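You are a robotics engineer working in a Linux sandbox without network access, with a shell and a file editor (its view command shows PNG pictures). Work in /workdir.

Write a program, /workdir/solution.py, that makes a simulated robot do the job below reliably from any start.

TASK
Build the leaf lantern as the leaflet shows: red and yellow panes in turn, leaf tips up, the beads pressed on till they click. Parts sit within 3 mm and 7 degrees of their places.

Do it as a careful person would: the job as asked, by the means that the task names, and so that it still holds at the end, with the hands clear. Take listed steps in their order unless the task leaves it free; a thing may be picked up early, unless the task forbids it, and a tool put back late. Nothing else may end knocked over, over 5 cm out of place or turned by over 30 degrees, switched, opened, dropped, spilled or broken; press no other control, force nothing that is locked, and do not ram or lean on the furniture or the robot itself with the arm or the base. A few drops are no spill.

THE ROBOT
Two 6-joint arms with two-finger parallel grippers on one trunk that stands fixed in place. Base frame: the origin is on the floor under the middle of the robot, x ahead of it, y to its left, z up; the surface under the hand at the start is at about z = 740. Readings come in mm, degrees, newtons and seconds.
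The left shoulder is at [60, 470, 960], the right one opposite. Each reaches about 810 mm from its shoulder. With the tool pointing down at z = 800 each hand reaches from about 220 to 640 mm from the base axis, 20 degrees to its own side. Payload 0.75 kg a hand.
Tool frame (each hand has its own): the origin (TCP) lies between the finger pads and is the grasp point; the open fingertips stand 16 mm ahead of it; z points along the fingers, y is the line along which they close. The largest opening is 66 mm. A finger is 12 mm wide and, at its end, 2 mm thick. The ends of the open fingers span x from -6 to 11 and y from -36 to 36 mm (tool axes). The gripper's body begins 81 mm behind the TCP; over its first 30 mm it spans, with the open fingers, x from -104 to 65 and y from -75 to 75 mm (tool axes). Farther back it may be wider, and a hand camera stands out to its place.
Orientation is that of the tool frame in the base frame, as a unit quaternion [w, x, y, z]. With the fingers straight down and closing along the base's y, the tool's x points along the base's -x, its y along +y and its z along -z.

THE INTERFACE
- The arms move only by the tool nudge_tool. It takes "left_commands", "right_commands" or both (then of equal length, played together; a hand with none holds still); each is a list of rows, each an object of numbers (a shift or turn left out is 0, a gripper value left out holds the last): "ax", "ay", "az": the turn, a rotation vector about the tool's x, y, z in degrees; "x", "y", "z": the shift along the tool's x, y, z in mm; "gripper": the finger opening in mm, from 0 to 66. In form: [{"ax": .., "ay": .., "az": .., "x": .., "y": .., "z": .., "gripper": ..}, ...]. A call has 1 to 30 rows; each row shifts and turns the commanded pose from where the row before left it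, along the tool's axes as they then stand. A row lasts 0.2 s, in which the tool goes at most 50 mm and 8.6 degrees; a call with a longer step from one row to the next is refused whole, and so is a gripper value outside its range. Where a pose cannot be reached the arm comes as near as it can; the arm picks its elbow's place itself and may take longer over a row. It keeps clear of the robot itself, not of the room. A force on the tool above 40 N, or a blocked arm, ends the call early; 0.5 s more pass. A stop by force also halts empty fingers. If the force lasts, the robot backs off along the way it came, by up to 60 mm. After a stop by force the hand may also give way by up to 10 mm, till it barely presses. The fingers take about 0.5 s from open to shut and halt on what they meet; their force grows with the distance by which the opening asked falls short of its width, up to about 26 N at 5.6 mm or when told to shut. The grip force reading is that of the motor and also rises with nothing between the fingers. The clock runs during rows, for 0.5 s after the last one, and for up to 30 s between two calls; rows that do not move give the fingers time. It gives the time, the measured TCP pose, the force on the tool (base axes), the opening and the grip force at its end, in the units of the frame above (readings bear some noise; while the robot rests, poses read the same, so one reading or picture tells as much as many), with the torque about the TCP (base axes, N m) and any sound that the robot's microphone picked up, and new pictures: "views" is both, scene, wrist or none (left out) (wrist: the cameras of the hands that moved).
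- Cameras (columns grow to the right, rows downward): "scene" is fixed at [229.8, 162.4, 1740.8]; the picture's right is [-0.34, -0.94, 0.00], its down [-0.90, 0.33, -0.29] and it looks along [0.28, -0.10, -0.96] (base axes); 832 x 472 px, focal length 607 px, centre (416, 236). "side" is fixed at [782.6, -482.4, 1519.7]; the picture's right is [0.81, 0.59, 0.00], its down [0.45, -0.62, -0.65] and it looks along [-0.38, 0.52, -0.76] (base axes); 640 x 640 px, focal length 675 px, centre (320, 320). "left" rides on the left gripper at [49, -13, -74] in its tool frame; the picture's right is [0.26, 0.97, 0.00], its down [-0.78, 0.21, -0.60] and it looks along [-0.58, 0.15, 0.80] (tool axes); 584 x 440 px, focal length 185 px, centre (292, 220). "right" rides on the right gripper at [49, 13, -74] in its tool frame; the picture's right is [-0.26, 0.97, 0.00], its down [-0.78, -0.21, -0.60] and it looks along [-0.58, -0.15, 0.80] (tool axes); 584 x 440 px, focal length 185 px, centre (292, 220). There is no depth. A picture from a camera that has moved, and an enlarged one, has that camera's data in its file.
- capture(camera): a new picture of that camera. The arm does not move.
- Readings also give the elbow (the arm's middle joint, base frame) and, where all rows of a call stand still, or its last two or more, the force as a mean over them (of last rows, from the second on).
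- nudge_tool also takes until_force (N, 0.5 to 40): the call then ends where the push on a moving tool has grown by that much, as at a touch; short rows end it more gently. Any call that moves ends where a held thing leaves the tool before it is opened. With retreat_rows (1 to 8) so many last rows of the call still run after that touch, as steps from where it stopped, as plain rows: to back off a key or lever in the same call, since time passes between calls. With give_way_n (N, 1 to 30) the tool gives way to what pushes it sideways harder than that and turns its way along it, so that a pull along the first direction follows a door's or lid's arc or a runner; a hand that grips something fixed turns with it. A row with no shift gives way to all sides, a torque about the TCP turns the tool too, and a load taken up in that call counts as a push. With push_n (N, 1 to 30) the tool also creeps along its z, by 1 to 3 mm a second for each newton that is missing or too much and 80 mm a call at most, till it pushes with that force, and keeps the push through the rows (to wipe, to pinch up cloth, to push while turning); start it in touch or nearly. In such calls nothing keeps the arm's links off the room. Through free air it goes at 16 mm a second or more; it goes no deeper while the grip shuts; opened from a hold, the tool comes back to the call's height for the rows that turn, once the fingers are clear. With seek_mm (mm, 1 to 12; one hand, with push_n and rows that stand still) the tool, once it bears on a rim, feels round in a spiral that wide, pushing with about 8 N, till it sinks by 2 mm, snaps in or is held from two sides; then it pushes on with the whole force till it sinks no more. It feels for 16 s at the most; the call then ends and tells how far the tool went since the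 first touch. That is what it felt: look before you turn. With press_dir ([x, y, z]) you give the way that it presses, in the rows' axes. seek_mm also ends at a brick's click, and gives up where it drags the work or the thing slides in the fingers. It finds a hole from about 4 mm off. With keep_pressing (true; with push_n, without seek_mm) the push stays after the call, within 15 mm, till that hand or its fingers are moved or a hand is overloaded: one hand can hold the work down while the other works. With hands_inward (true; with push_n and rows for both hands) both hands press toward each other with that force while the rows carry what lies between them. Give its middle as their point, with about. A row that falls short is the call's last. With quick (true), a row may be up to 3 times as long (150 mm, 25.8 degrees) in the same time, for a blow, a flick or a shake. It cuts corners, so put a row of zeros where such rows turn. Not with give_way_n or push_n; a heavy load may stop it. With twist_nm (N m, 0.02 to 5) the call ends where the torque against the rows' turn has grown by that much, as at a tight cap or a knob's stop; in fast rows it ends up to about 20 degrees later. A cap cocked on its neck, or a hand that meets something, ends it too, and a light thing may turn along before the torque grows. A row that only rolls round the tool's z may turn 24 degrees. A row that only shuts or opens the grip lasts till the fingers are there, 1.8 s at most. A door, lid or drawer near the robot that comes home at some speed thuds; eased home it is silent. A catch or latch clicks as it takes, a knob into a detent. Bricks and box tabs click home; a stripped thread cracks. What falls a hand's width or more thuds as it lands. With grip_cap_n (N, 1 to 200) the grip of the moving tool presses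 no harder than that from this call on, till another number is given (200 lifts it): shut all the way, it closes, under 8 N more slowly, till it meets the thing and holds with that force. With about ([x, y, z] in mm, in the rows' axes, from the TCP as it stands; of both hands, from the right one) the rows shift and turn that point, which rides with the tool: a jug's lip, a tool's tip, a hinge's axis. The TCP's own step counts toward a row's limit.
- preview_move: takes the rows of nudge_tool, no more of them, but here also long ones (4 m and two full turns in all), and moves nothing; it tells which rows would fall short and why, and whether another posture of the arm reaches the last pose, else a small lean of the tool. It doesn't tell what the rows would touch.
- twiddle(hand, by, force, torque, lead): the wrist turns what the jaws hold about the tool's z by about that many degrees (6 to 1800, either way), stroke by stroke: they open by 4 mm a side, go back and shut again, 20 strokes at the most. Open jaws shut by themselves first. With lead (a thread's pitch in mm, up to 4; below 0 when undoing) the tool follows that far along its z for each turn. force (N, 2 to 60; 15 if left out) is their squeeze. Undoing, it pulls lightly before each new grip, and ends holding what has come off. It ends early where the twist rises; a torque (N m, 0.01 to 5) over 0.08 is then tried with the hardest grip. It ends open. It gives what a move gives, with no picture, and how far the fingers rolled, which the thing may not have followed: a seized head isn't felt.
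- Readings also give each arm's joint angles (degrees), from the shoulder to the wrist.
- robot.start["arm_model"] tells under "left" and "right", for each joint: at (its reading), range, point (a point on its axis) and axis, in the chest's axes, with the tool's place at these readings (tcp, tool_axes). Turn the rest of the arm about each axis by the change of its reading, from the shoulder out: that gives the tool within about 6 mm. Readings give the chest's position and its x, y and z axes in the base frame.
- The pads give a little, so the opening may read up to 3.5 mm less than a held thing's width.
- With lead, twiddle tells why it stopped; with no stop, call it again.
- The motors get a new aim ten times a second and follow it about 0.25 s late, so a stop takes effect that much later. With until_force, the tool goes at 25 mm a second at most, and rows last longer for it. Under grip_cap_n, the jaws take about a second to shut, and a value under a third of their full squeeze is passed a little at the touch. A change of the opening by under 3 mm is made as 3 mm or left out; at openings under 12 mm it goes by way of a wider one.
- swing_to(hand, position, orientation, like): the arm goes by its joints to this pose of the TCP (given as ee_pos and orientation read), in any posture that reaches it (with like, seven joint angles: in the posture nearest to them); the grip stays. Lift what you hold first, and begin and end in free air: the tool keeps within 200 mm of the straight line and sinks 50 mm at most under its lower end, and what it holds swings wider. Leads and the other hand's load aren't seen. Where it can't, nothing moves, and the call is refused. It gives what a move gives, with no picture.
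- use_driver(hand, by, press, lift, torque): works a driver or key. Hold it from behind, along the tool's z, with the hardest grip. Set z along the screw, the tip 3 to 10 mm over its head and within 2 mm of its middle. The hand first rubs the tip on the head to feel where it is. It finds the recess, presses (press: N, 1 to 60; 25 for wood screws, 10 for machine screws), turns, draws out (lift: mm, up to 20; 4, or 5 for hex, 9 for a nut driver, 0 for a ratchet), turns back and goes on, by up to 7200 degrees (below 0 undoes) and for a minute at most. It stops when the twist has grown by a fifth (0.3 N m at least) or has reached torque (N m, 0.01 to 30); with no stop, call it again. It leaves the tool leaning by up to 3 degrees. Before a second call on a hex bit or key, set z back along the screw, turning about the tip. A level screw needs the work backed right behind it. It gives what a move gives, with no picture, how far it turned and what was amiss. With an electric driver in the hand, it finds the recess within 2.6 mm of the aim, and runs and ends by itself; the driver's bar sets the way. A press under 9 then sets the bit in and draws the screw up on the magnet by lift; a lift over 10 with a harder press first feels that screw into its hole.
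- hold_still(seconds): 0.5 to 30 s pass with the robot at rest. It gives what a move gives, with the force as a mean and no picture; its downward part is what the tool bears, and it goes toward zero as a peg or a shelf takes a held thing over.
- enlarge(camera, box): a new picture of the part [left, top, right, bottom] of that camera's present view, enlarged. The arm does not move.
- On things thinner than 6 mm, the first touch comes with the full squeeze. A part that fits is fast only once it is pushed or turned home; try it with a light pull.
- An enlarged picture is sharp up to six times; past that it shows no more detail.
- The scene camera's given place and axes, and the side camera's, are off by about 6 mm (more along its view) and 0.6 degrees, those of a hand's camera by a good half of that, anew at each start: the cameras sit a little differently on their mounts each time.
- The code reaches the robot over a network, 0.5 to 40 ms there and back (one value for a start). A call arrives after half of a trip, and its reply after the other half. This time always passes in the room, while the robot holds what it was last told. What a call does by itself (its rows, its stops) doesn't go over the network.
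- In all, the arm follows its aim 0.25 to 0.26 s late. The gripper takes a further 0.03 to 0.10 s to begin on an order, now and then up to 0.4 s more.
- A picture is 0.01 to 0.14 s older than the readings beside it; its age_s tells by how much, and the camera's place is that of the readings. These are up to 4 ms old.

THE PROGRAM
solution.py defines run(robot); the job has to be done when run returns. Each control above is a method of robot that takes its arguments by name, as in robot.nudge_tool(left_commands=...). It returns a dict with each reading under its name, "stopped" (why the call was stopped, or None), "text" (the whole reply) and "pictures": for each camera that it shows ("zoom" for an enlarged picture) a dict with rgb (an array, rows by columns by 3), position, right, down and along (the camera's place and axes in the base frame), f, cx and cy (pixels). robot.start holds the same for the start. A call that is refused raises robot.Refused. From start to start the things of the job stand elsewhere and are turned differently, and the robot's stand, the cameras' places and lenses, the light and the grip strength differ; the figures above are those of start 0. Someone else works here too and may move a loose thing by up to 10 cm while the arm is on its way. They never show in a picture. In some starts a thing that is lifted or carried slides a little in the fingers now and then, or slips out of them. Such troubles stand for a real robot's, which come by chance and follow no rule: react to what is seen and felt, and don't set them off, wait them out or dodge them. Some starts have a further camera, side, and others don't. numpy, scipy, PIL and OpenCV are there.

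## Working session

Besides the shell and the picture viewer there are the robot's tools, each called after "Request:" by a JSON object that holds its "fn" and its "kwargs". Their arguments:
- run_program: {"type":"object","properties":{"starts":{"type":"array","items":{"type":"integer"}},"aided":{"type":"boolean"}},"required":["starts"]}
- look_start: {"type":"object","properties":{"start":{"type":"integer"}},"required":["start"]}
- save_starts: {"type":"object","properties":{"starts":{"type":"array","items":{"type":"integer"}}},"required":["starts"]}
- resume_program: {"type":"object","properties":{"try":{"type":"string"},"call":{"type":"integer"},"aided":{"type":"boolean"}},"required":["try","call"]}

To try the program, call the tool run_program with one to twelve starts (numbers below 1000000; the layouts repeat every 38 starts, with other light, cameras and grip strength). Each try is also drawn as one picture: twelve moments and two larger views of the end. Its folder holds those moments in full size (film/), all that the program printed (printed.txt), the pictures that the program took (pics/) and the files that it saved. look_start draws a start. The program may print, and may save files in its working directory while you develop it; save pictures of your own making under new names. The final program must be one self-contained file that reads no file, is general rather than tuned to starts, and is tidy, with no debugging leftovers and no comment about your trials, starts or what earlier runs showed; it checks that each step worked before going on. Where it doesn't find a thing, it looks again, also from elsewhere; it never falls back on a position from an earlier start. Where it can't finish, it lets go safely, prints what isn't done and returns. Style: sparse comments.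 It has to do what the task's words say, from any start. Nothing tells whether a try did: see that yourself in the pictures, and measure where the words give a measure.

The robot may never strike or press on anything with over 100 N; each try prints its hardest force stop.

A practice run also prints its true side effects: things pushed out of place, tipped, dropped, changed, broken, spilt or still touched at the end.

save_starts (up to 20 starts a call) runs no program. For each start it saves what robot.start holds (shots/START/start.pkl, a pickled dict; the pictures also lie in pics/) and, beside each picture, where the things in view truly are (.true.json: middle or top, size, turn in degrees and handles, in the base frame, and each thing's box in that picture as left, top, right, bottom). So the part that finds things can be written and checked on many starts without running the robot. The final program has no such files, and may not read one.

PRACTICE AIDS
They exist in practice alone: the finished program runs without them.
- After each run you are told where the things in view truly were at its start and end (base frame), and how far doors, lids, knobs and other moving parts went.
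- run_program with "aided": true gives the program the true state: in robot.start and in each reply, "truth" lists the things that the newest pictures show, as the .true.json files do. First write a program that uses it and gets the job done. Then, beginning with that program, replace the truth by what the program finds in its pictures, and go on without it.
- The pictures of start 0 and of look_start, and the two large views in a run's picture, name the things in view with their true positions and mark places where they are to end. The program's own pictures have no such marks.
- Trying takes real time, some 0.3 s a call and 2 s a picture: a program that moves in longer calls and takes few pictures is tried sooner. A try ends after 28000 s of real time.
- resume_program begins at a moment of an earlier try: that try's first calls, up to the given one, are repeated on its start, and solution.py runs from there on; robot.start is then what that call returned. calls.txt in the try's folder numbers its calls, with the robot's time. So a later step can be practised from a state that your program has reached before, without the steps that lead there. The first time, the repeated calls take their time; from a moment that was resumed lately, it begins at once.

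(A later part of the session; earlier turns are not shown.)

```bash
cd /workdir; cat src/f_bench.py src/h_moves.py src/z_main.py
```

```text
# ---------------------------------------------------------------- the bench

# A way for a thing to rest. Its cues are colours (None for a pane's own) at heights, each with a radius;
# good is the share of its outline that has to show.
Posture = collections.namedtuple("Posture", "pose cues yaws good", defaults=[0.42])
ON_SIDE, OVER = turn(EY, -90), turn(EY, 180)
ALL_ROUND, SIXTH = range(0, 360, 30), range(0, 60, 15)
POSTURES = {
    BASE: [Posture(np.eye(4), [("wood", BASE_TOP, 35)], SIXTH)],
    POST: [Posture(shift(z=1), [("brown", z, 3) for z in (30, 55, 80, 100)], (0, 30))],
    ROOF: [Posture(np.eye(4), [("brown", 17, 6), ("brown", 29, 6), ("wood", ROOF_THICK, 25)], SIXTH)],
    LIGHT: [Posture(np.eye(4), [("white", 17, 9)], [0])],
    PANE: [Posture(np.eye(4), [(None, z, 3) for z in (40, 50, 75)], range(0, 180, 30))],
    BEAD: [Posture(np.eye(4), [("orange", 6, 4)], [0], 0.33)],
}


def nearest_views(views, point, most=6):
    views = [v for v in views if v.shows(v.project(point))]
    return sorted(views, key=lambda v: np.linalg.norm(v.T[:3, 3] - point) / v.f)[:most]


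def groove_heading(views, post):
    """A standing post's heading, from the three notches in its top."""
    pts, total = post.T[:3, 3] + ring(6, POST_TOP, 72), np.zeros(72)
    for view in nearest_views(views, pts.mean(0), 8):
        px, eye = view.project(pts), view.T[:3, 3]
        shown = view.shows(px) & ~hidden(eye, pts, post.solids[2:], 0.7)
        if shown.mean() > 0.6:
            tone = tones(view.colours(px[None])[0])
            odd = np.minimum(np.linalg.norm(tone - np.median(tone[shown], 0), axis=1), 0.6)
            total += shown * (odd - odd[shown].mean()) * (view.f / np.linalg.norm(eye - pts[0])) ** 2
    return np.angle(total @ np.exp(15j * RAD * np.arange(72))) / 3 / RAD - 60


def hollowness(views, bead, height, outward):
    """How much darker the middle of a bead's end is than its rim, by each view that faces it, and how squarely."""
    for view in views:
        pts = apply(bead.T, np.r_[ring(1.2, height, 12), ring(4.3, height, 12)])
        facing = outward * bead.T[:3, 2] @ unit(view.T[:3, 3] - pts.mean(0))
        if facing > 0.25 and view.shows(view.project(pts)).all():
            light = tones(view.colours(view.project(pts)[None])[0])[:, 2]
            yield np.median(light[12:]) - np.median(light[:12]), facing


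class Bench:
    """What is known of the mat and the things on it."""

    def __init__(self, views, trunk):
        xs, ys = np.arange(150, 800, 3.0), np.arange(-700, 800, 3.0)
        labels, count = ndimage.label(ndimage.binary_opening(mosaic(views, "green", 0, xs, ys)[0] > 0.5))
        if not count:
            raise Trouble("the mat was not found")
        i, j = np.nonzero(labels == np.argmax(np.bincount(labels[labels > 0])))
        self.low, self.high = np.array([xs[i.min()], ys[j.min()]]), np.array([xs[i.max()], ys[j.max()]])
        (x0, y0), (x1, y1) = self.low - 2, self.high + 2
        leaflet = np.r_[block((x1 + 10, x1 + 300), (y0, y1), (TABLE,)), block((x1 + 165, x1 + 300), (y0, y1), (270,))]
        self.fixed = trunk + [(Solid(pts), np.eye(4)) for pts in (
            block((x0, x1), (y0, y1), (-60, 0)), block((-400, 900), (-900, 900), (-200, TABLE)), leaflet,
            block((x0, x1 + 100), (y1 + 45, y1 + 700), (TABLE, 40)))]
        self.things = []

    def grounds(self, xy, unsure=0.0):
        """The levels on which a thing may stand there."""
        inside = min((xy[:2] - self.low).min(), (self.high - xy[:2]).min()) + 1
        return [z for z, possible in ((0.0, inside >= -unsure), (TABLE, inside < unsure)) if possible]

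    def spread(self, shares):
        """Two points across the mat at each of these shares of its length."""
        return [np.r_[self.low + (self.high - self.low) * (u, v), 30] for v in shares for u in (0.25, 0.75)]

    def all(self, kind, colour=None):
        return [t for t in self.things if t.kind is kind and colour in (None, t.colour)]

    def solids(self, *but):
        return [s for t in self.things if t not in but for s in t.solids]

    def refit(self, thing, views, shifts, turns, blockers=()):
        middle = shift(*thing.middle)
        found = fit([thing], views, self.solids(thing) + list(blockers), middle, doubt(shifts, turns))
        return found._replace(T=found.T @ inv(middle) @ thing.T)

    def pose_bead(self, bead, views):
        """Fit a bead that may stand either way up or lie; its hole tells its foot. Also how clear that is."""
        centred = shift(z=-BEAD_HIGH / 2)
        bead.T = self.refit(bead, views, (4, 4, 4), (0, 0, 0)).T
        middle = shift(*bead.middle)
        fits = []
        for R in [np.eye(4), OVER] + [turn(EZ, yaw) @ ON_SIDE for yaw in ALL_ROUND]:
            bead.T = middle @ R @ centred
            fits.append(self.refit(bead, views, (1, 1, 1), (9, 9, 9)))
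        bead.T = max(fits, key=lambda f: f.share).T
        votes = [outward * facing * (0.35 - min(darker, 0.7)) for height, outward in ((0, -1), (BEAD_HIGH, 1))
                 for darker, facing in hollowness(views, bead, height, outward)]
        if sum(votes) < 0:
            bead.T = bead.T @ inv(centred) @ OVER @ centred
        found = self.refit(bead, views, (1, 1, 1), (6, 6, 6))
        bead.T = found.T
        axis = found.T[:3, 2]
        steady = EZ * np.sign(axis[2]) if abs(axis[2]) > 0.98 else unit(axis * (1, 1, 0)) if abs(axis[2]) < 0.15 else axis
        middle = bead.middle
        level = min(self.grounds(middle, 8), key=lambda z: abs(z + BEAD_HIGH / 2 - middle[2]))
        if abs(level + BEAD_HIGH / 2 - middle[2]) < 2.5:
            middle[2] = level + BEAD_HIGH / 2
        bead.T = shift(*middle) @ frame(rot(np.cross(axis, steady)) @ found.T[:3, :3]) @ centred
        return found.share, abs(sum(votes))

    def find(self, views, kind, wanted, colour=None):
        """Things of a kind, not known yet, that the views show."""
        xs, ys = (np.arange(a - 80, b + 80, 2.0) for a, b in zip(self.low, self.high))
        region = np.outer((xs > self.low[0] - 50) & (xs < self.high[0] + 15), (ys > self.low[1] - 60) & (ys < self.high[1] + 45))
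        found = []
        for posture in POSTURES[kind]:
            score = np.prod([ndimage.gaussian_filter(mosaic(views, name or colour, z, xs, ys, self.solids())[0], radius / 2)
                             for name, z, radius in posture.cues], 0) ** (1 / len(posture.cues))
            size = posture.cues[0][2]
            score = (score - ndimage.gaussian_filter(score, size * 2)) * region
            for x, y, value in peaks(score, xs, ys, 10 + size, 0.12, 2 * wanted + 5):
                if len(found) == wanted:
                    break
                tries = [Thing(kind, upright((x, y, z), yaw) @ posture.pose, colour)
                         for yaw in posture.yaws for z in self.grounds(np.array([x, y]), 12)]
                near = nearest_views(views, tries[0].middle)
                spread, tilt = 2 + size / 3, 1.5 * (kind is PANE)
                best = max((self.refit(t, near, (spread, spread, 0), (tilt, tilt, 10 * (len(posture.yaws) > 1))) for t in tries),
                           key=lambda f: f.share)
                thing = Thing(kind, best.T, colour)
                if kind is POST and lean(thing.T) < 10:
                    thing.T = upright(thing.T[:3, 3], groove_heading(views, thing))
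                    thing.T = self.refit(thing, near, (0.5, 0.5, 0), (0, 0, 7)).T
                P('   cand',kind.name,x,y,round(value,2),best.T[:3,3],round(heading(thing.T)),round(best.share,2),best.count)  # dev
                if best.share > posture.good and not any(np.linalg.norm(t.middle - thing.middle) < 13 for t in self.things):
                    found.append(thing)
                    self.things.append(thing)
        return found

    def add_holders(self):
        """The racks and stands under the posts and panes. The racks' sockets lie alike, and square to their row."""
        posts = self.all(POST)
        common = np.angle(sum(np.exp(3j * RAD * heading(post.T)) for post in posts)) / 3 / RAD
        for post in posts:
            to = min((p.middle - post.middle for p in posts if p is not post), key=np.linalg.norm, default=EY)
            row, own = math.degrees(math.atan2(to[1], to[0])), heading(post.T)
            own = common if abs(wrap(own - common, 120)) < 40 else own
            post.T = post.origin = upright(post.T[:3, 3], own - wrap(own - row, 30))
            self.things.append(Thing(RACK, upright(post.T[:3, 3], row)))
        self.things += [Thing(STAND, pane.T) for pane in self.all(PANE)]


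# ---------------------------------------------------------------- moving about

SIGHTS = [(0, 0), (0, 30), (0, 55), (25, 0), (20, 40), (35, 35)]


def room(arm, T, obstacles, opening, enough=ROOMY + 1):
    least = obstacles.room(arm.hand.cloud(opening), T, enough)
    return obstacles.room(arm.thing.kind.cloud, T @ arm.hold, least) if arm.thing else least


def inward(arm, T):
    return unit((apply(arm.cal.stand(), arm.chain.shoulder) - T[:3, 3]) * (1, 1, 0))


def way_out(arm, T, obstacles, opening, later):
    """A pose that a straight line from T reaches, with room all round for the fingers to go to the later opening."""
    def roomy(pose):
        return room(arm, pose, obstacles, (opening, later)) >= ROOMY

    if roomy(T):
        return T
    start = room(arm, T, obstacles, opening)
    ways = [EZ, -T[:3, 2]] + [unit(EZ + k * inward(arm, T)) for k in (0.4, 1, 2.5)]
    for slack in (0, 3):
        for way in ways:
            for far in range(6, 220, 6):
                end = shift(*way * far) @ T
                if room(arm, end, obstacles, opening) < min(start, 4) - 0.5 - slack or arm.reachable(end, 9, 7) is None:
                    break
                if roomy(end):
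                    return end
    raise Trouble("the %s hand has no free way" % arm.side)


def way_between(arm, A, B, obstacles, openings):
    """Joint angles from one roomy pose to another, over what lies between."""
    def aside(T, up, back):
        for pull in range(0, 240, 30):
            q = arm.reachable(shift(*up * EZ + pull * inward(arm, T)) @ T @ shift(z=-back))
            if q is not None:
                return [q]
        return []

    a, b = arm.reachable(A, 3, 2), arm.reachable(B, 3, 2)
    if a is not None and b is not None:
        for up, back in ((0, 0), (35, 0), (70, 0), (0, 70), (110, 0), (60, 90), (170, 0), (0, 150), (240, 0)):
            for first, last in ((0, 0),) if up + back == 0 else ((0, 1), (1, 0), (1, 1)):
                stations = [a] + aside(A, up, back) * first + aside(B, up, back) * last + [b]
                checks = (q for p, r in zip(stations, stations[1:])
                          for q in np.linspace(p, r, 2 + int(np.abs(r - p) @ (40, 40, 25, 15, 18, 8))))
                if all(room(arm, arm.cal.tool(q), obstacles, openings) > ROOMY - 3 for q in checks):
                    return [q for p, r in zip(stations, stations[1:]) for q in arm.curved(p, r)]
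    raise Trouble("the %s hand finds no way there" % arm.side)


def vantage(arms, obstacles, pts, distances, dislike):
    """An arm and a pose that show these points; dislike gives a cost for each direction from them to the eye."""
    found, point = [], pts.mean(0)
    for arm, yaw, (tilt, ahead), far in itertools.product(arms, range(0, 360, 20), SIGHTS, distances):
        T = pointing(point, yaw, tilt) @ shift(far * math.sin(ahead * RAD), 0, -far * math.cos(ahead * RAD))
        q = arm.reachable(T, 25, 20) if wrist_within(arm, T) else None
        if q is not None:
            eye = (T @ arm.cal.lens())[:3, 3]
            found.append((strain(q) + tilt / 60 + far / 80 + 0.5 * arm.parked + dislike(unit(eye - point)), arm, T, q, eye))
    solids = [(solid, inv(back)) for solid, back in obstacles.solids if solid.distance(apply(back, [point]))[0] > 0]
    best = None
    for cost, arm, T, q, eye in sorted(found, key=lambda f: f[0]):
        if best is not None and cost > best[0]:
            break
        cost += 6 * hidden(eye, pts, solids, 0).mean()
        if best is None or cost < best[0]:
            if room(arm, T, obstacles, 66) >= ROOMY and obstacles.room(FOREARM.cloud, arm.forearm(q), 11) > 10:
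                best = cost, arm, T
    return best and best[1:]


def unlike(sights, elevation=55):
    """A dislike of views like earlier ones, and of those much steeper or flatter than this."""
    def cost(sight):
        alike = max([soft(sight @ other, 0.4, 1) for other in sights], default=0)
        return 4 * alike + abs(math.degrees(math.asin(sight[2])) - elevation) / 25
    return cost


def run(robot):
    robot = Counted(robot)  # dev
    job = Job(robot)
    try:
        job.survey()
        checkpoint(robot, job, 'survey')  # dev
        job.build()
    except (Trouble, Defeat, robot.Refused) as problem:
        print("Stopped: %s." % problem)
        P("Stopped: %s." % problem)  # dev
    job.finish()
    TR(robot, 'end'); checkpoint(robot, job, 'end')  # dev
    print("Not fitted: %s." % job.undone() if job.undone() else "The lantern is built.")
```

```bash
cd /workdir; for s in 39 41 52 55 56 57 76 78; do echo == $s; awk '/^roof 0/{f=1} f' runs/028_start$s/log.txt | grep -E '^(bead|click) |TROUBLE|!!|Stopped|search|home|press.*True|press 19 0' | awk '/^  press/{last=$0; next} {if(last!="")print last; last=""; print}' | cut -c1-150 | head -48; done
```

```text
== 39
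  home [ 0.21 -0.15  0.14 -0.19 -0.34 -0.02] [ 3.1 -3.5 12.9] 0
bead 5 from [352.17 -60.66  -0.  ] 2.0 [('take', 'l', ((0, 0, 7.9), 0, 15), 0), ('fit', 'l', ((0, 0, 7.9), 0, 15), 0)]
bead 5 from [352.25 -60.7    0.  ] 2.0 [('take', 'l', ((0, 0, 7.9), 0, 15), 0), ('fit', 'l', ((0, 0, 7.9), 0, 15), 0)]
bead 5 from [353.31 -60.74  15.87] 1.1 [('fit', 'l', ((0, 0, 7.9), 0, 15), 1)]
  !! None heard: snap
  press 19 0 [-3.34  3.   -1.61] 3.9 17.3 True 1
  home [-3.43  3.11 -1.6   0.8   0.68  0.07] [ 2.87 -2.6  17.29] 0
bead 0 from [ 398.23 -212.84    0.  ] 7.7 [('take', 'r', ((0, 0, 7.9), 0, 0), 0), ('rest', 'r', ((0, 0, 7.9), 0, 0), 0), ('take', 'l', ((0, 0, 7.9), 0
bead 0 from [ 398.32 -212.9     0.  ] 7.7 [('take', 'r', ((0, 0, 7.9), 0, 0), 0), ('rest', 'r', ((0, 0, 7.9), 0, 0), 0), ('take', 'l', ((0, 0, 7.9), 0
bead 0 from [ 398.66 -212.46   14.71] 7.3 [('rest', 'r', ((0, 0, 7.9), 0, 0), 1), ('take', 'l', ((0, 0, 7.9), 0, 15), 0), ('fit', 'l', ((0, 0, 7.9), 0
bead 0 from [321.17   3.8    0.  ] 1.8 [('take', 'l', ((0, 0, 7.9), 0, 15), 0), ('fit', 'l', ((0, 0, 7.9), 0, 15), 0)]
bead 0 from [321.68   3.7    0.  ] 1.8 [('take', 'l', ((0, 0, 7.9), 0, 15), 0), ('fit', 'l', ((0, 0, 7.9), 0, 15), 0)]
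  TROUBLE the bead has moved
bead 0 from [323.3   -9.87   0.01] 3.4 [('take', 'l', ((0, 0, 7.9), 0, 30), 0), ('fit', 'l', ((0, 0, 7.9), 0, 30), 0)]
  TROUBLE the bead is not where it was
  search bead []
bead 0 from [332.4  -84.12   0.  ] 3.3 [('take', 'l', ((0, 0, 7.9), 0, 30), 0), ('fit', 'l', ((0, 0, 7.9), 0, 30), 0)]
bead 0 from [332.52 -84.19   0.  ] 3.3 [('take', 'l', ((0, 0, 7.9), 0, 30), 0), ('fit', 'l', ((0, 0, 7.9), 0, 30), 0)]
bead 0 from [332.86 -84.46  16.4 ] 1.8 [('fit', 'l', ((0, 0, 7.9), 0, 30), 1)]
  !! None heard: snap
  press 9 0 [-0.37  2.37 -0.69] 3.0 11.6 True 2
  home [-0.38  2.46 -0.69  0.64  0.1   0.17] [ 2.01 -2.38 11.6 ] 0
bead 4 from [500.08 -89.69  -0.  ] 3.2 [('take', 'r', ((0, 0, 7.9), 0, 30), 0), ('fit', 'r', ((0, 0, 7.9), 0, 30), 0)]
bead 4 from [500.08 -89.61   0.  ] 3.2 [('take', 'r', ((0, 0, 7.9), 0, 30), 0), ('fit', 'r', ((0, 0, 7.9), 0, 30), 0)]
bead 4 from [501.3  -88.87  13.81] 1.4 [('fit', 'r', ((0, 0, 7.9), 0, 30), 1)]
  !! None heard: snap
  press 9 0 [-1.91 -2.47 -0.71] 1.6 11.4 True 3
  home [-1.99 -2.56 -0.71 -0.63  0.62 -0.1 ] [ 1.02  1.19 11.38] 0
bead 1 from [ 316.   -248.99    0.  ] 6.3 [('take', 'r', ((0, 0, 7.9), 0, 60), 0), ('fit', 'r', ((0, 0, 7.9), 0, 60), 0)]
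bead 1 from [ 316.1  -249.01    0.  ] 6.3 [('take', 'r', ((0, 0, 7.9), 0, 60), 0), ('fit', 'r', ((0, 0, 7.9), 0, 60), 0)]
bead 1 from [ 315.73 -247.88   13.98] 3.8 [('fit', 'r', ((0, 0, 7.9), 0, 60), 1)]
  !! None heard: snap
  press 12 0 [-0.56 -2.69 -0.18] -0.6 11.5 True 4
  home [-0.55 -2.8  -0.18 -0.78 -0.13 -0.64] [-0.35 -0.52 11.53] 0
bead 3 from [ 283.03 -217.85   -0.  ] 3.3 [('take', 'r', ((0, 0, 7.9), 0, 30), 0), ('fit', 'r', ((0, 0, 7.9), 0, 30), 0)]
bead 3 from [ 283.27 -217.94    0.  ] 3.3 [('take', 'r', ((0, 0, 7.9), 0, 30), 0), ('fit', 'r', ((0, 0, 7.9), 0, 30), 0)]
bead 3 from [ 282.48 -217.95   15.43] 1.7 [('fit', 'r', ((0, 0, 7.9), 0, 30), 1)]
  !! None heard: snap
  press 12 0 [-4.17 -3.96 -1.02] 0.5 14.9 True 5
  home [-4.26 -4.08 -1.02 -0.85  0.67 -0.06] [ 0.78  0.03 14.93] 0
bead 2 from [ 317.1  -213.79   -0.  ] 4.7 [('take', 'r', ((0, 0, 7.9), 0, 45), 0), ('fit', 'r', ((0, 0, 7.9), 0, 45), 0)]
bead 2 from [ 317.22 -213.93    0.  ] 4.7 [('take', 'r', ((0, 0, 7.9), 0, 45), 0), ('fit', 'r', ((0, 0, 7.9), 0, 45), 0)]
bead 2 from [ 316.45 -213.4    14.85] 2.9 [('fit', 'r', ((0, 0, 7.9), 0, 45), 1)]
  press 19 0 [-7.   -4.83 -0.03] 7.6 24.3 False 5
  home [-7.09 -5.07 -0.02 -1.75  0.65  0.25] [ 3.27  6.9  24.29] 0
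click left ((0, 0, 15.8), 0, 0)
  !! None heard: snap
== 41
  home [-1.03 -0.54 -0.04 -0.13 -0.1   0.03] [ 1.6 -1.5  3.2] 0
bead 5 from [ 607.59 -275.82    0.  ] 3.0 [('take', 'r', ((0, 0, 7.9), 0, 15), 0), ('fit', 'r', ((0, 0, 7.9), 0, 15), 0)]
bead 5 from [ 607.18 -275.75    0.  ] 2.9 [('take', 'r', ((0, 0, 7.9), 0, 15), 0), ('fit', 'r', ((0, 0, 7.9), 0, 15), 0)]
bead 5 from [ 608.82 -274.     13.14] 2.7 [('fit', 'r', ((0, 0, 7.9), 0, 15), 1)]
  !! None heard: snap
  press 19 0 [-4.78 -4.97 -0.86] 1.7 10.8 True 1
  home [-4.9  -5.1  -0.86 -0.97  0.85  0.04] [ 1.63  0.78 10.78] 0
bead 0 from [ 600.3 -343.3   -0. ] 3.6 [('take', 'r', ((0, 0, 7.9), 0, 30), 0), ('fit', 'r', ((0, 0, 7.9), 0, 30), 0)]
bead 0 from [ 600.38 -343.02    0.  ] 3.6 [('take', 'r', ((0, 0, 7.9), 0, 30), 0), ('fit', 'r', ((0, 0, 7.9), 0, 30), 0)]
bead 0 from [ 598.37 -342.64   13.53] 2.1 [('fit', 'r', ((0, 0, 7.9), 0, 30), 1)]
  !! None heard: snap
  press 12 0 [-3.22 -3.42 -0.92] -3.0 8.9 True 2
  home [-3.32 -3.46 -0.92 -0.3   0.74 -0.16] [-2.23 -2.07  8.88] 0
bead 2 from [ 491.29 -215.77    0.  ] 2.0 [('take', 'r', ((0, 0, 7.9), 0, 15), 0), ('fit', 'r', ((0, 0, 7.9), 0, 15), 0)]
bead 2 from [ 491.16 -215.7     0.  ] 2.0 [('take', 'r', ((0, 0, 7.9), 0, 15), 0), ('fit', 'r', ((0, 0, 7.9), 0, 15), 0)]
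bead 2 from [ 492.76 -213.6    17.12] 1.1 [('fit', 'r', ((0, 0, 7.9), 0, 15), 1)]
  !! None heard: snap
  press 15 0 [-1.9 -3.4  0. ] 4.0 14.6 True 3
  home [-1.99 -3.44  0.   -0.29  0.68 -0.17] [ 2.29  3.33 14.63] 0
bead 4 from [ 350.19 -293.17    0.  ] 1.8 [('take', 'r', ((0, 0, 7.9), 0, 0), 0), ('fit', 'r', ((0, 0, 7.9), 0, 0), 0)]
bead 4 from [ 350.37 -292.83    0.  ] 1.9 [('take', 'r', ((0, 0, 7.9), 0, 0), 0), ('fit', 'r', ((0, 0, 7.9), 0, 0), 0)]
bead 4 from [ 351.34 -291.76   12.36] 1.2 [('fit', 'r', ((0, 0, 7.9), 0, 0), 1)]
  !! None heard: snap
  press 19 0 [-1.26 -0.86 -0.87] 7.0 16.6 True 4
  home [-1.3  -0.91 -0.87 -0.34  0.29  0.23] [ 5.52  4.42 16.57] 0
bead 1 from [ 371.33 -346.09    0.  ] 3.4 [('take', 'r', ((0, 0, 7.9), 0, 30), 0), ('fit', 'r', ((0, 0, 7.9), 0, 30), 0)]
bead 1 from [ 288.   -249.16   -0.  ] 3.4 [('take', 'r', ((0, 0, 7.9), 0, 30), 0), ('fit', 'r', ((0, 0, 7.9), 0, 30), 0)]
bead 1 from [ 371.34 -346.06    0.  ] 3.4 [('take', 'r', ((0, 0, 7.9), 0, 30), 0), ('fit', 'r', ((0, 0, 7.9), 0, 30), 0)]
bead 1 from [ 371.29 -346.51   18.96] 1.9 [('fit', 'r', ((0, 0, 7.9), 0, 30), 1)]
  !! None heard: snap
  press 12 0 [-0.88 -1.93 -0.79] 5.5 14.0 True 5
  home [-0.92 -2.01 -0.79 -0.61  0.3   0.03] [ 3.19  4.52 14.01] 0
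bead 3 from [ 288.13 -248.74    0.  ] 1.3 [('take', 'r', ((0, 0, 7.9), 0, 0), 0), ('fit', 'r', ((0, 0, 7.9), 0, 0), 0)]
bead 3 from [ 288.45 -248.36   13.72] 0.9 [('fit', 'r', ((0, 0, 7.9), 0, 0), 1)]
  !! None heard: snap
  press 15 0 [-0.22 -0.28  0.33] -0.4 11.5 True 6
  home [-0.2  -0.26  0.33  0.12 -0.15  0.24] [-0.09 -0.41 11.51] 0
== 52
  home [-0.7  -0.41  0.99  0.07  0.25  0.17] [-0.2 -0.3  0.9] 0
bead 5 from [ 363.21 -272.02   -0.  ] 4.5 [('take', 'r', ((0, 0, 7.9), 0, 45), 0), ('fit', 'r', ((0, 0, 7.9), 0, 45), 0)]
bead 5 from [ 363.37 -271.91    0.  ] 4.5 [('take', 'r', ((0, 0, 7.9), 0, 45), 0), ('fit', 'r', ((0, 0, 7.9), 0, 45), 0)]
bead 5 from [ 363.13 -273.4    14.99] 2.4 [('fit', 'r', ((0, 0, 7.9), 0, 45), 1)]
  !! None heard: snap
  press 15 0 [-2.87 -3.98 -0.67] 4.8 19.9 True 1
  home [-3.03 -4.13 -0.67 -1.06  1.15 -0.12] [ 3.62  3.08 19.87] 0
bead 0 from [ 437.24 -242.69   -0.  ] 9.2 [('take', 'r', ((0, 0, 7.9), 0, 0), 0), ('rest', 'r', ((0, 0, 7.9), 0, 0), 0), ('take', 'l', ((0, 0, 7.9), 0
bead 0 from [ 462.15 -197.72    0.  ] 9.2 [('take', 'r', ((0, 0, 7.9), 0, 0), 0), ('rest', 'r', ((0, 0, 7.9), 0, 0), 0), ('take', 'l', ((0, 0, 7.9), 0
bead 0 from [ 437.2  -242.74    0.  ] 9.3 [('take', 'r', ((0, 0, 7.9), 0, 0), 0), ('rest', 'r', ((0, 0, 7.9), 0, 0), 0), ('take', 'l', ((0, 0, 7.9), 0
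bead 0 from [ 438.15 -242.89   14.59] 8.8 [('rest', 'r', ((0, 0, 7.9), 0, 0), 1), ('take', 'l', ((0, 0, 7.9), 0, 30), 0), ('fit', 'l', ((0, 0, 7.9), 0
bead 0 from [374.19  13.25   0.  ] 3.3 [('take', 'l', ((0, 0, 7.9), 0, 30), 0), ('fit', 'l', ((0, 0, 7.9), 0, 30), 0)]
bead 0 from [374.31  12.31   0.  ] 3.3 [('take', 'l', ((0, 0, 7.9), 0, 30), 0), ('fit', 'l', ((0, 0, 7.9), 0, 30), 0)]
  TROUBLE the bead is not where it was
  search bead []
bead 0 from [368.29 -74.56  -0.  ] 3.0 [('take', 'l', ((0, 0, 7.9), 0, 30), 0), ('fit', 'l', ((0, 0, 7.9), 0, 30), 0)]
bead 0 from [368.49 -74.66   0.  ] 3.0 [('take', 'l', ((0, 0, 7.9), 0, 30), 0), ('fit', 'l', ((0, 0, 7.9), 0, 30), 0)]
bead 0 from [370.04 -74.85  18.91] 1.9 [('fit', 'l', ((0, 0, 7.9), 0, 30), 1)]
  !! None heard: snap
  press 12 0 [-2.87  1.43 -0.15] -0.7 12.9 True 2
  home [-3.01  1.49 -0.14  0.45  1.05 -0.14] [-0.19  0.98 12.89] 0
bead 4 from [ 537.03 -137.6    -0.  ] 3.1 [('take', 'r', ((0, 0, 7.9), 0, 30), 0), ('fit', 'r', ((0, 0, 7.9), 0, 30), 0)]
bead 4 from [ 537.15 -137.68    0.  ] 3.1 [('take', 'r', ((0, 0, 7.9), 0, 30), 0), ('fit', 'r', ((0, 0, 7.9), 0, 30), 0)]
bead 4 from [ 537.89 -138.5    14.88] 1.8 [('fit', 'r', ((0, 0, 7.9), 0, 30), 1)]
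  !! None heard: snap
  press 9 0 [-1.02 -1.37 -0.62] 3.2 11.2 True 3
  home [-1.03 -1.38 -0.62 -0.07  0.08  0.17] [ 2.3   2.26 11.23] 0
bead 3 from [ 547.   -182.49   -0.  ] 3.1 [('take', 'r', ((0, 0, 7.9), 0, 15), 0), ('fit', 'r', ((0, 0, 7.9), 0, 15), 0)]
bead 3 from [ 547.13 -182.65    0.  ] 3.1 [('take', 'r', ((0, 0, 7.9), 0, 15), 0), ('fit', 'r', ((0, 0, 7.9), 0, 15), 0)]
bead 3 from [ 547.27 -183.13   16.29] 2.4 [('fit', 'r', ((0, 0, 7.9), 0, 15), 1)]
  press 19 0 [-2.27 -3.06  0.25] -0.5 11.9 False 3
  home [-2.4  -3.17  0.25 -0.84  0.94 -0.01] [-0.3  -0.44 11.93] 0
click right ((0, 0, 15.8), 0, 30)
  press 19 0 [-4.74 -7.46  0.53] -2.9 21.0 False 3
click right ((0, 0, 15.8), 0, 30)
  press 19 0 [-5.66 -7.47  0.55] -3.1 20.7 False 3
click left ((0, 0, 15.8), 0, 30)
  press 19 0 [-5.47  4.03  0.62] 4.3 23.9 False 3
click right ((0, 0, 15.8), 0, 42)
  press 19 0 [-4.27 -2.59  1.11] 1.7 20.5 False 3
click left ((0, 0, 15.8), 0, 15)
  press 19 0 [-2.65  3.11  0.51] 3.3 17.4 False 3
click right ((0, 0, 15.8), 0, 30)
  press 19 0 [-6.33 -9.62 -0.18] -2.2 22.8 False 3
Stopped: a bead could not be pressed home.
== 55
  home [-0.01  0.39  0.24 -0.23 -0.21  0.17] [-0.4  0.2  5.1] 0
  search bead []
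bead 5 from [ 324.85 -301.47   -9.  ] 4.5 [('take', 'r', ((0, 0, 7.9), 0, 45), 0), ('fit', 'r', ((0, 0, 7.9), 0, 45), 0)]
bead 5 from [ 353.2  -132.72   -0.  ] 4.5 [('take', 'r', ((0, 0, 7.9), 0, 45), 0), ('fit', 'r', ((0, 0, 7.9), 0, 45), 0)]
bead 5 from [ 353.21 -132.63    0.  ] 4.5 [('take', 'r', ((0, 0, 7.9), 0, 45), 0), ('fit', 'r', ((0, 0, 7.9), 0, 45), 0)]
bead 5 from [ 353.34 -132.97   13.05] 2.1 [('fit', 'r', ((0, 0, 7.9), 0, 45), 1)]
  !! None heard: snap
  press 9 0 [-0.91 -2.52 -0.39] 1.7 13.1 True 1
  home [-0.97 -2.61 -0.39 -0.69  0.44 -0.29] [ 0.81  1.55 13.1 ] 0
bead 4 from [ 595.6  -146.68   -0.  ] 3.0 [('take', 'r', ((0, 0, 7.9), 0, 30), 0), ('fit', 'r', ((0, 0, 7.9), 0, 30), 0)]
bead 4 from [ 595.3 -146.6    0. ] 3.0 [('take', 'r', ((0, 0, 7.9), 0, 30), 0), ('fit', 'r', ((0, 0, 7.9), 0, 30), 0)]
bead 4 from [ 595.74 -148.18   16.3 ] 1.4 [('fit', 'r', ((0, 0, 7.9), 0, 30), 1)]
  !! None heard: snap
  press 9 0 [-1.4  -2.99 -0.53] -0.9 10.5 True 2
  home [-1.46 -3.08 -0.53 -0.62  0.42 -0.13] [-0.75 -0.55 10.46] 0
bead 0 from [ 518.13 -217.89    0.  ] 7.6 [('take', 'r', ((0, 0, 7.9), 0, 0), 0), ('rest', 'r', ((0, 0, 7.9), 0, 0), 0), ('take', 'l', ((0, 0, 7.9), 0
bead 0 from [ 518.26 -217.85    0.  ] 7.6 [('take', 'r', ((0, 0, 7.9), 0, 0), 0), ('rest', 'r', ((0, 0, 7.9), 0, 0), 0), ('take', 'l', ((0, 0, 7.9), 0
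bead 0 from [ 520.01 -216.31   20.87] 7.4 [('rest', 'r', ((0, 0, 7.9), 0, 0), 1), ('take', 'l', ((0, 0, 7.9), 0, 15), 0), ('fit', 'l', ((0, 0, 7.9), 0
bead 0 from [322.77  11.87   0.  ] 1.7 [('take', 'l', ((0, 0, 7.9), 0, 15), 0), ('fit', 'l', ((0, 0, 7.9), 0, 15), 0)]
bead 0 from [322.01  12.14   0.  ] 1.7 [('take', 'l', ((0, 0, 7.9), 0, 15), 0), ('fit', 'l', ((0, 0, 7.9), 0, 15), 0)]
bead 0 from [323.39   9.75  13.21] 1.1 [('fit', 'l', ((0, 0, 7.9), 0, 15), 1)]
  !! None heard: snap
  press 12 0 [-1.4   1.79 -0.61] 2.1 12.5 True 3
  home [-1.43  1.83 -0.61  0.29  0.16 -0.19] [ 1.73 -1.23 12.53] 0
bead 3 from [ 592.34 -215.76   -0.  ] 3.1 [('take', 'r', ((0, 0, 7.9), 0, 30), 0), ('fit', 'r', ((0, 0, 7.9), 0, 30), 0)]
bead 3 from [ 592.39 -215.73    0.  ] 3.2 [('take', 'r', ((0, 0, 7.9), 0, 30), 0), ('fit', 'r', ((0, 0, 7.9), 0, 30), 0)]
bead 3 from [ 592.13 -216.11   13.39] 1.6 [('fit', 'r', ((0, 0, 7.9), 0, 30), 1)]
  !! None heard: snap
  press 12 0 [-1.32 -2.52 -1.27] 5.1 15.3 True 4
  home [-1.37 -2.57 -1.27 -0.34  0.4  -0.  ] [ 3.18  3.96 15.28] 0
bead 1 from [ 328.43 -308.1    -1.1 ] 6.9 [('take', 'r', ((0, 0, 7.9), 0, 60), 0), ('fit', 'r', ((0, 0, 7.9), 0, 60), 0)]
bead 1 from [ 327.36 -308.63   10.91] 3.8 [('fit', 'r', ((0, 0, 7.9), 0, 60), 1)]
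  !! None heard: snap
  press 9 0 [ 0.06 -3.08 -0.11] 4.7 12.2 True 5
  home [-0.   -3.09 -0.11 -0.13  0.4  -0.56] [ 1.97  4.3  12.17] 0
bead 2 from [ 514.15 -109.81   -0.  ] 4.7 [('take', 'r', ((0, 0, 7.9), 0, 45), 0), ('fit', 'r', ((0, 0, 7.9), 0, 45), 0)]
bead 2 from [ 514.23 -109.8     0.  ] 4.7 [('take', 'r', ((0, 0, 7.9), 0, 45), 0), ('fit', 'r', ((0, 0, 7.9), 0, 45), 0)]
bead 2 from [ 514.6  -110.32   16.68] 2.2 [('fit', 'r', ((0, 0, 7.9), 0, 45), 1)]
  TROUBLE the right hand finds no way there
bead 2 from [ 514.6  -110.32   16.68] 4.2 [('fit', 'r', ((0, 0, 7.9), 0, 45), 1)]
  TROUBLE the right hand finds no way there
bead 2 from [ 514.6  -110.32   16.68] 7.9 [('rest', 'r', ((0, 0, 7.9), 0, 45), 1), ('take', 'l', ((0, 0, 7.9), 0, 0), 0), ('fit', 'l', ((0, 0, 7.9), 0
  TROUBLE the right hand finds no way there
bead 2 from [ 514.6  -110.32   16.68] 9.9 [('rest', 'r', ((0, 0, 7.9), 0, 45), 1), ('take', 'l', ((0, 0, 7.9), 0, 0), 0), ('fit', 'l', ((0, 0, 7.9), 0
  TROUBLE the right hand finds no way there
bead 2 from [ 514.6  -110.32   16.68] 10.2 [('fit', 'r', ((0, 0, 7.9), 0, 45), 1)]
  TROUBLE the right hand finds no way there
bead 2 from [ 514.6  -110.32   16.68] 15.9 [('rest', 'r', ((0, 0, 7.9), 0, 45), 1), ('take', 'l', ((0, 0, 7.9), 0, 0), 0), ('fit', 'l', ((0, 0, 7.9), 
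== 56
  home [-1.83  0.47  0.23 -0.13  0.14  0.09] [-4.4  5.   1.8] 0
  search bead []
bead 5 from [ 245.07 -153.82   -9.  ] 2.8 [('take', 'l', ((0, 0, 7.9), 0, 30), 0), ('fit', 'l', ((0, 0, 7.9), 0, 30), 0)]
bead 5 from [ 600.63 -282.18   -0.  ] 3.5 [('take', 'r', ((0, 0, 7.9), 0, 30), 0), ('fit', 'r', ((0, 0, 7.9), 0, 30), 0)]
bead 5 from [ 600.28 -281.79    0.  ] 3.5 [('take', 'r', ((0, 0, 7.9), 0, 30), 0), ('fit', 'r', ((0, 0, 7.9), 0, 30), 0)]
bead 5 from [ 601.46 -283.15   13.99] 1.9 [('fit', 'r', ((0, 0, 7.9), 0, 30), 1)]
  !! None heard: snap
  press 15 0 [-3.24 -5.53  0.04] 2.3 14.8 True 1
  home [-3.38 -5.69  0.04 -1.14  0.99 -0.08] [ 1.79  1.44 14.82] 0
bead 0 from [ 298.16 -293.82   -0.  ] 5.2 [('take', 'r', ((0, 0, 7.9), 0, 45), 0), ('fit', 'r', ((0, 0, 7.9), 0, 45), 0)]
bead 0 from [ 298.27 -293.99    0.  ] 5.2 [('take', 'r', ((0, 0, 7.9), 0, 45), 0), ('fit', 'r', ((0, 0, 7.9), 0, 45), 0)]
bead 0 from [ 303.23 -293.62   15.43] 11.1 [('rest', 'r', ((0, 0, 7.9), 0, 45), 1), ('take', 'l', ((0, 0, 7.9), 0, 15), 0), ('fit', 'l', ((0, 0, 7.9),
bead 0 from [322.19  13.24   0.  ] 2.2 [('take', 'l', ((0, 0, 7.9), 0, 15), 0), ('fit', 'l', ((0, 0, 7.9), 0, 15), 0)]
bead 0 from [326.18  16.69   0.  ] 2.2 [('take', 'l', ((0, 0, 7.9), 0, 15), 0), ('fit', 'l', ((0, 0, 7.9), 0, 15), 0)]
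bead 0 from [326.78  19.06  16.05] 1.4 [('fit', 'l', ((0, 0, 7.9), 0, 15), 1)]
  !! None heard: snap
  press 15 0 [-4.09  3.31 -0.2 ] 3.3 15.5 True 2
  home [-4.14  3.37 -0.2   0.42  0.36 -0.16] [ 2.36 -2.25 15.47] 0
bead 4 from [ 501.22 -147.72    0.  ] 2.0 [('take', 'r', ((0, 0, 7.9), 0, 15), 0), ('fit', 'r', ((0, 0, 7.9), 0, 15), 0)]
bead 4 from [ 501.17 -147.75    0.  ] 2.0 [('take', 'r', ((0, 0, 7.9), 0, 15), 0), ('fit', 'r', ((0, 0, 7.9), 0, 15), 0)]
bead 4 from [ 502.12 -149.03   14.5 ] 1.5 [('fit', 'r', ((0, 0, 7.9), 0, 15), 1)]
  !! None heard: snap
  press 12 0 [-0.77 -3.09  0.21] -2.1 9.5 True 3
  home [-0.84 -3.17  0.21 -0.63  0.51 -0.66] [-1.81 -1.18  9.54] 0
bead 3 from [ 398.24 -221.75    0.  ] 2.2 [('take', 'r', ((0, 0, 7.9), 0, 15), 0), ('fit', 'r', ((0, 0, 7.9), 0, 15), 0)]
bead 3 from [ 398.28 -221.85    0.  ] 2.2 [('take', 'r', ((0, 0, 7.9), 0, 15), 0), ('fit', 'r', ((0, 0, 7.9), 0, 15), 0)]
bead 3 from [ 396.97 -223.27   13.21] 1.1 [('fit', 'r', ((0, 0, 7.9), 0, 15), 1)]
  !! None heard: snap
  press 12 0 [ 0.39 -2.12  0.14] 3.5 12.3 True 4
  home [ 0.35 -2.17  0.14 -0.35  0.32 -0.39] [ 1.53  3.29 12.29] 0
bead 1 from [ 346.24 -288.89   -0.  ] 4.8 [('take', 'r', ((0, 0, 7.9), 0, 45), 0), ('fit', 'r', ((0, 0, 7.9), 0, 45), 0)]
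bead 1 from [ 346.34 -289.06    0.  ] 4.8 [('take', 'r', ((0, 0, 7.9), 0, 45), 0), ('fit', 'r', ((0, 0, 7.9), 0, 45), 0)]
bead 1 from [ 349.16 -288.49   19.38] 5.1 [('fit', 'r', ((0, 0, 7.9), 0, 45), 1)]
  !! None heard: pop
  press 19 0 [-0.65 -5.12  0.91] 9.2 23.3 False 3
  home [-0.74 -5.23  0.91 -0.8   0.65 -0.92] [ 4.07  8.37 23.27] 0
click left ((0, 0, 15.8), 0, 0)
  !! None heard: snap
  press 19 0 [-0.77  1.21 -0.05] 7.4 17.7 True 4
bead 2 from [ 240.08 -159.69   -1.1 ] 6.7 [('take', 'r', ((0, 0, 7.9), 0, 60), 0), ('fit', 'r', ((0, 0, 7.9), 0, 60), 0)]
bead 2 from [ 241.09 -159.02   13.59] 3.4 [('fit', 'r', ((0, 0, 7.9), 0, 60), 1)]
  !! None heard: snap
  press 12 0 [ 0.83 -0.71 -0.11] 4.2 14.4 True 5
  home [ 0.92 -0.77 -0.1  -0.42 -0.68  0.24] [ 1.41  4.07 14.38] 0
click right ((0, 0, 15.8), 0, 15)
  press 19 0 [-1.8  -6.01  0.27] 2.9 19.2 False 5
click left ((0, 0, 15.8), 0, 0)
  press 19 0 [-1.12  1.69  0.39] -0.0 18.3 False 5
== 57
  home [ 0.5   0.61  0.11  0.17  0.02 -0.  ] [0.4 0.2 5.6] 0
bead 5 from [354.16 -96.73  -0.  ] 2.9 [('take', 'l', ((0, 0, 7.9), 0, 30), 0), ('fit', 'l', ((0, 0, 7.9), 0, 30), 0)]
bead 5 from [354.26 -96.57   0.  ] 3.0 [('take', 'l', ((0, 0, 7.9), 0, 30), 0), ('fit', 'l', ((0, 0, 7.9), 0, 30), 0)]
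bead 5 from [354.09 -96.28  12.21] 1.4 [('fit', 'l', ((0, 0, 7.9), 0, 30), 1)]
  !! None heard: snap
  press 12 0 [-1.62  1.96 -0.89] 0.6 13.6 True 1
  home [-1.72  2.07 -0.89  0.81  0.71 -0.37] [ 0.46 -0.45 13.65] 0
bead 4 from [594.26 -72.65  -0.  ] 2.8 [('take', 'r', ((0, 0, 7.9), 0, 30), 0), ('fit', 'r', ((0, 0, 7.9), 0, 30), 0)]
bead 4 from [593.96 -72.73   0.  ] 2.8 [('take', 'r', ((0, 0, 7.9), 0, 30), 0), ('fit', 'r', ((0, 0, 7.9), 0, 30), 0)]
bead 4 from [595.01 -72.98  16.08] 1.8 [('fit', 'r', ((0, 0, 7.9), 0, 30), 1)]
  !! None heard: snap
  press 9 0 [-2.64 -3.19 -0.44] -2.3 10.9 True 2
  home [-2.7  -3.28 -0.44 -0.64  0.37 -0.23] [-1.5  -1.76 10.9 ] 0
bead 0 from [ 500.27 -170.76   -0.  ] 7.6 [('take', 'r', ((0, 0, 7.9), 0, 0), 0), ('rest', 'r', ((0, 0, 7.9), 0, 0), 0), ('take', 'l', ((0, 0, 7.9), 0
bead 0 from [ 500.25 -170.78    0.  ] 7.6 [('take', 'r', ((0, 0, 7.9), 0, 0), 0), ('rest', 'r', ((0, 0, 7.9), 0, 0), 0), ('take', 'l', ((0, 0, 7.9), 0
bead 0 from [ 500.81 -169.96   17.74] 7.3 [('rest', 'r', ((0, 0, 7.9), 0, 0), 1), ('take', 'l', ((0, 0, 7.9), 0, 15), 0), ('fit', 'l', ((0, 0, 7.9), 0
bead 0 from [323.21   5.08   0.  ] 1.7 [('take', 'l', ((0, 0, 7.9), 0, 15), 0), ('fit', 'l', ((0, 0, 7.9), 0, 15), 0)]
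bead 0 from [323.86   5.25   0.  ] 1.8 [('take', 'l', ((0, 0, 7.9), 0, 15), 0), ('fit', 'l', ((0, 0, 7.9), 0, 15), 0)]
bead 0 from [324.71   4.14  16.32] 1.1 [('fit', 'l', ((0, 0, 7.9), 0, 15), 1)]
  !! None heard: snap
  press 12 0 [-0.83  1.48 -0.31] 1.5 12.6 True 3
  home [-0.87  1.53 -0.31  0.31  0.23 -0.13] [ 1.09 -1.09 12.56] 0
bead 3 from [ 494.33 -252.35   -0.  ] 3.3 [('take', 'r', ((0, 0, 7.9), 0, 30), 0), ('fit', 'r', ((0, 0, 7.9), 0, 30), 0)]
bead 3 from [ 494.21 -252.18    0.  ] 3.3 [('take', 'r', ((0, 0, 7.9), 0, 30), 0), ('fit', 'r', ((0, 0, 7.9), 0, 30), 0)]
bead 3 from [ 493.64 -252.53   17.46] 2.0 [('fit', 'r', ((0, 0, 7.9), 0, 30), 1)]
  !! None heard: snap
  press 9 0 [-1.51 -0.87  0.24] -3.1 10.4 True 4
  home [-1.57 -0.87  0.24 -0.01  0.46 -0.52] [-2.   -2.34 10.45] 0
bead 1 from [ 295.06 -259.08   -0.  ] 6.3 [('take', 'r', ((0, 0, 7.9), 0, 60), 0), ('fit', 'r', ((0, 0, 7.9), 0, 60), 0)]
bead 1 from [ 295.31 -258.88    0.  ] 6.3 [('take', 'r', ((0, 0, 7.9), 0, 60), 0), ('fit', 'r', ((0, 0, 7.9), 0, 60), 0)]
bead 1 from [ 296.8  -258.27   16.28] 3.8 [('fit', 'r', ((0, 0, 7.9), 0, 60), 1)]
  !! None heard: snap
  press 12 0 [ 0.21 -2.86  0.53] 1.8 13.8 True 5
  home [ 0.23 -2.92  0.53 -0.42 -0.13 -0.67] [ 0.35  1.97 13.8 ] 0
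bead 2 from [ 424.42 -224.85    0.  ] 4.8 [('take', 'r', ((0, 0, 7.9), 0, 45), 0), ('fit', 'r', ((0, 0, 7.9), 0, 45), 0)]
bead 2 from [ 424.35 -224.97    0.  ] 4.8 [('take', 'r', ((0, 0, 7.9), 0, 45), 0), ('fit', 'r', ((0, 0, 7.9), 0, 45), 0)]
bead 2 from [ 425.32 -225.04   15.89] 2.9 [('fit', 'r', ((0, 0, 7.9), 0, 45), 1)]
  !! None heard: snap
  press 9 0 [-2.1  -2.93  0.55] 2.7 11.6 True 6
  home [-2.15 -3.02  0.55 -0.67  0.36  0.28] [ 1.28  2.38 11.61] 0
== 76
  home [ 0.45 -0.41  0.7  -0.23 -0.05  0.1 ] [-6.   5.9  0.3] 0
bead 5 from [ 341.06 -176.98   -0.  ] 5.6 [('take', 'l', ((0, 0, 7.9), 0, 45), 0), ('fit', 'l', ((0, 0, 7.9), 0, 45), 0)]
bead 5 from [ 341.3  -176.77    0.  ] 5.6 [('take', 'l', ((0, 0, 7.9), 0, 45), 0), ('fit', 'l', ((0, 0, 7.9), 0, 45), 0)]
bead 5 from [ 341.87 -176.93   14.51] 2.8 [('fit', 'l', ((0, 0, 7.9), 0, 45), 1)]
  press 19 0 [-0.48 -1.16 -0.31] 8.8 18.0 False 0
  home [-0.57 -1.24 -0.3  -0.55  0.68  0.54] [ 7.95 -4.2  17.98] 0
click left ((0, 0, 15.8), 0, 30)
  TROUBLE the base is not where it was
  search base ['base']
  search base ['base']
  search base ['base']
  search base ['base']
  search base ['base']
  search base ['base']
  search base ['base']
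  search base ['base']
  search base ['base']
  search base ['base']
  search base ['base']
  search base ['base']
  search base ['base']
Stopped: a base was not found.
== 78
  home [ 0.32  0.27  0.44 -0.02  0.02 -0.03] [ 1.4 -1.   7. ] 0
bead 5 from [303.07 -75.59  -0.  ] 1.7 [('take', 'l', ((0, 0, 7.9), 0, 15), 0), ('fit', 'l', ((0, 0, 7.9), 0, 15), 0)]
bead 5 from [303.26 -75.64   0.  ] 1.7 [('take', 'l', ((0, 0, 7.9), 0, 15), 0), ('fit', 'l', ((0, 0, 7.9), 0, 15), 0)]
bead 5 from [303.53 -76.82  18.09] 1.2 [('fit', 'l', ((0, 0, 7.9), 0, 15), 1)]
  !! None heard: snap
  press 12 0 [-2.26  1.96 -1.91] 2.3 14.0 True 1
  home [-2.33  2.01 -1.91  0.32  0.53 -0.23] [ 1.99 -1.12 13.98] 0
bead 4 from [ 284.   -108.61   -0.  ] 2.0 [('take', 'l', ((0, 0, 7.9), 0, 15), 0), ('fit', 'l', ((0, 0, 7.9), 0, 15), 0)]
bead 4 from [ 284.23 -108.68    0.  ] 2.0 [('take', 'l', ((0, 0, 7.9), 0, 15), 0), ('fit', 'l', ((0, 0, 7.9), 0, 15), 0)]
bead 4 from [ 283.65 -110.37   13.07] 0.9 [('fit', 'l', ((0, 0, 7.9), 0, 15), 1)]
  !! None heard: snap
  press 12 0 [-1.98  1.92 -0.95] 1.9 12.8 True 2
  home [-2.04  1.95 -0.95  0.25  0.47  0.07] [ 1.34 -1.4  12.84] 0
bead 0 from [ 362.26 -155.79   -0.  ] 5.1 [('take', 'l', ((0, 0, 7.9), 0, 45), 0), ('fit', 'l', ((0, 0, 7.9), 0, 45), 0)]
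bead 0 from [ 362.27 -155.88    0.  ] 5.2 [('take', 'l', ((0, 0, 7.9), 0, 45), 0), ('fit', 'l', ((0, 0, 7.9), 0, 45), 0)]
bead 0 from [ 361.85 -155.38   15.59] 3.0 [('fit', 'l', ((0, 0, 7.9), 0, 45), 1)]
  !! None heard: snap
  press 12 0 [0.38 0.08 0.29] -1.6 11.6 True 3
  home [ 0.43  0.07  0.29 -0.08 -0.34  0.39] [-1.93 -0.13 11.58] 0
bead 2 from [ 518.25 -199.2     0.  ] 6.4 [('take', 'r', ((0, 0, 7.9), 0, 60), 0), ('fit', 'r', ((0, 0, 7.9), 0, 60), 0)]
bead 2 from [ 518.27 -199.11    0.  ] 6.4 [('take', 'r', ((0, 0, 7.9), 0, 60), 0), ('fit', 'r', ((0, 0, 7.9), 0, 60), 0)]
bead 2 from [ 517.   -197.35   12.91] 3.7 [('fit', 'r', ((0, 0, 7.9), 0, 60), 1)]
  !! None heard: snap
  press 9 0 [-1.11 -1.43 -0.42] 1.9 12.0 True 4
  home [-1.19 -1.47 -0.42 -0.29  0.57 -0.3 ] [ 1.19  1.56 12.04] 0
bead 1 from [ 475.11 -164.8    -0.  ] 6.8 [('take', 'r', ((0, 0, 7.9), 0, 0), 0), ('rest', 'r', ((0, 0, 7.9), 0, 0), 0), ('take', 'l', ((0, 0, 7.9), 0
bead 1 from [ 475.31 -163.95    0.  ] 6.8 [('take', 'r', ((0, 0, 7.9), 0, 0), 0), ('rest', 'r', ((0, 0, 7.9), 0, 0), 0), ('take', 'l', ((0, 0, 7.9), 0
bead 1 from [ 476.03 -162.2    15.59] 6.5 [('rest', 'r', ((0, 0, 7.9), 0, 0), 1), ('take', 'l', ((0, 0, 7.9), 0, 0), 0), ('fit', 'l', ((0, 0, 7.9), 0,
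bead 1 from [321.84  13.74   0.  ] 0.9 [('take', 'l', ((0, 0, 7.9), 0, 0), 0), ('fit', 'l', ((0, 0, 7.9), 0, 0), 0)]
bead 1 from [321.5   14.24   0.  ] 0.9 [('take', 'l', ((0, 0, 7.9), 0, 0), 0), ('fit', 'l', ((0, 0, 7.9), 0, 0), 0)]
bead 1 from [321.    13.35  14.45] 0.8 [('fit', 'l', ((0, 0, 7.9), 0, 0), 1)]
  !! None heard: snap
  press 12 0 [ 0.28  0.1  -0.75] 2.0 13.6 True 5
  home [ 0.34  0.08 -0.75 -0.09 -0.39 -0.11] [ 1.68 -1.12 13.58] 0
bead 3 from [483.27 -62.73   0.  ] 4.4 [('take', 'r', ((0, 0, 7.9), 0, 30), 0), ('fit', 'r', ((0, 0, 7.9), 0, 30), 0)]
bead 3 from [483.2  -62.71   0.  ] 4.4 [('take', 'r', ((0, 0, 7.9), 0, 30), 0), ('fit', 'r', ((0, 0, 7.9), 0, 30), 0)]
bead 3 from [483.36 -62.58  13.25] 2.8 [('fit', 'r', ((0, 0, 7.9), 0, 30), 1)]
  !! None heard: snap
  press 12 0 [-3.88 -4.76 -1.25] -0.2 11.0 True 6
  home [-4.04 -4.93 -1.24 -1.21  1.13 -0.08] [ 0.08 -0.28 10.95] 0
```

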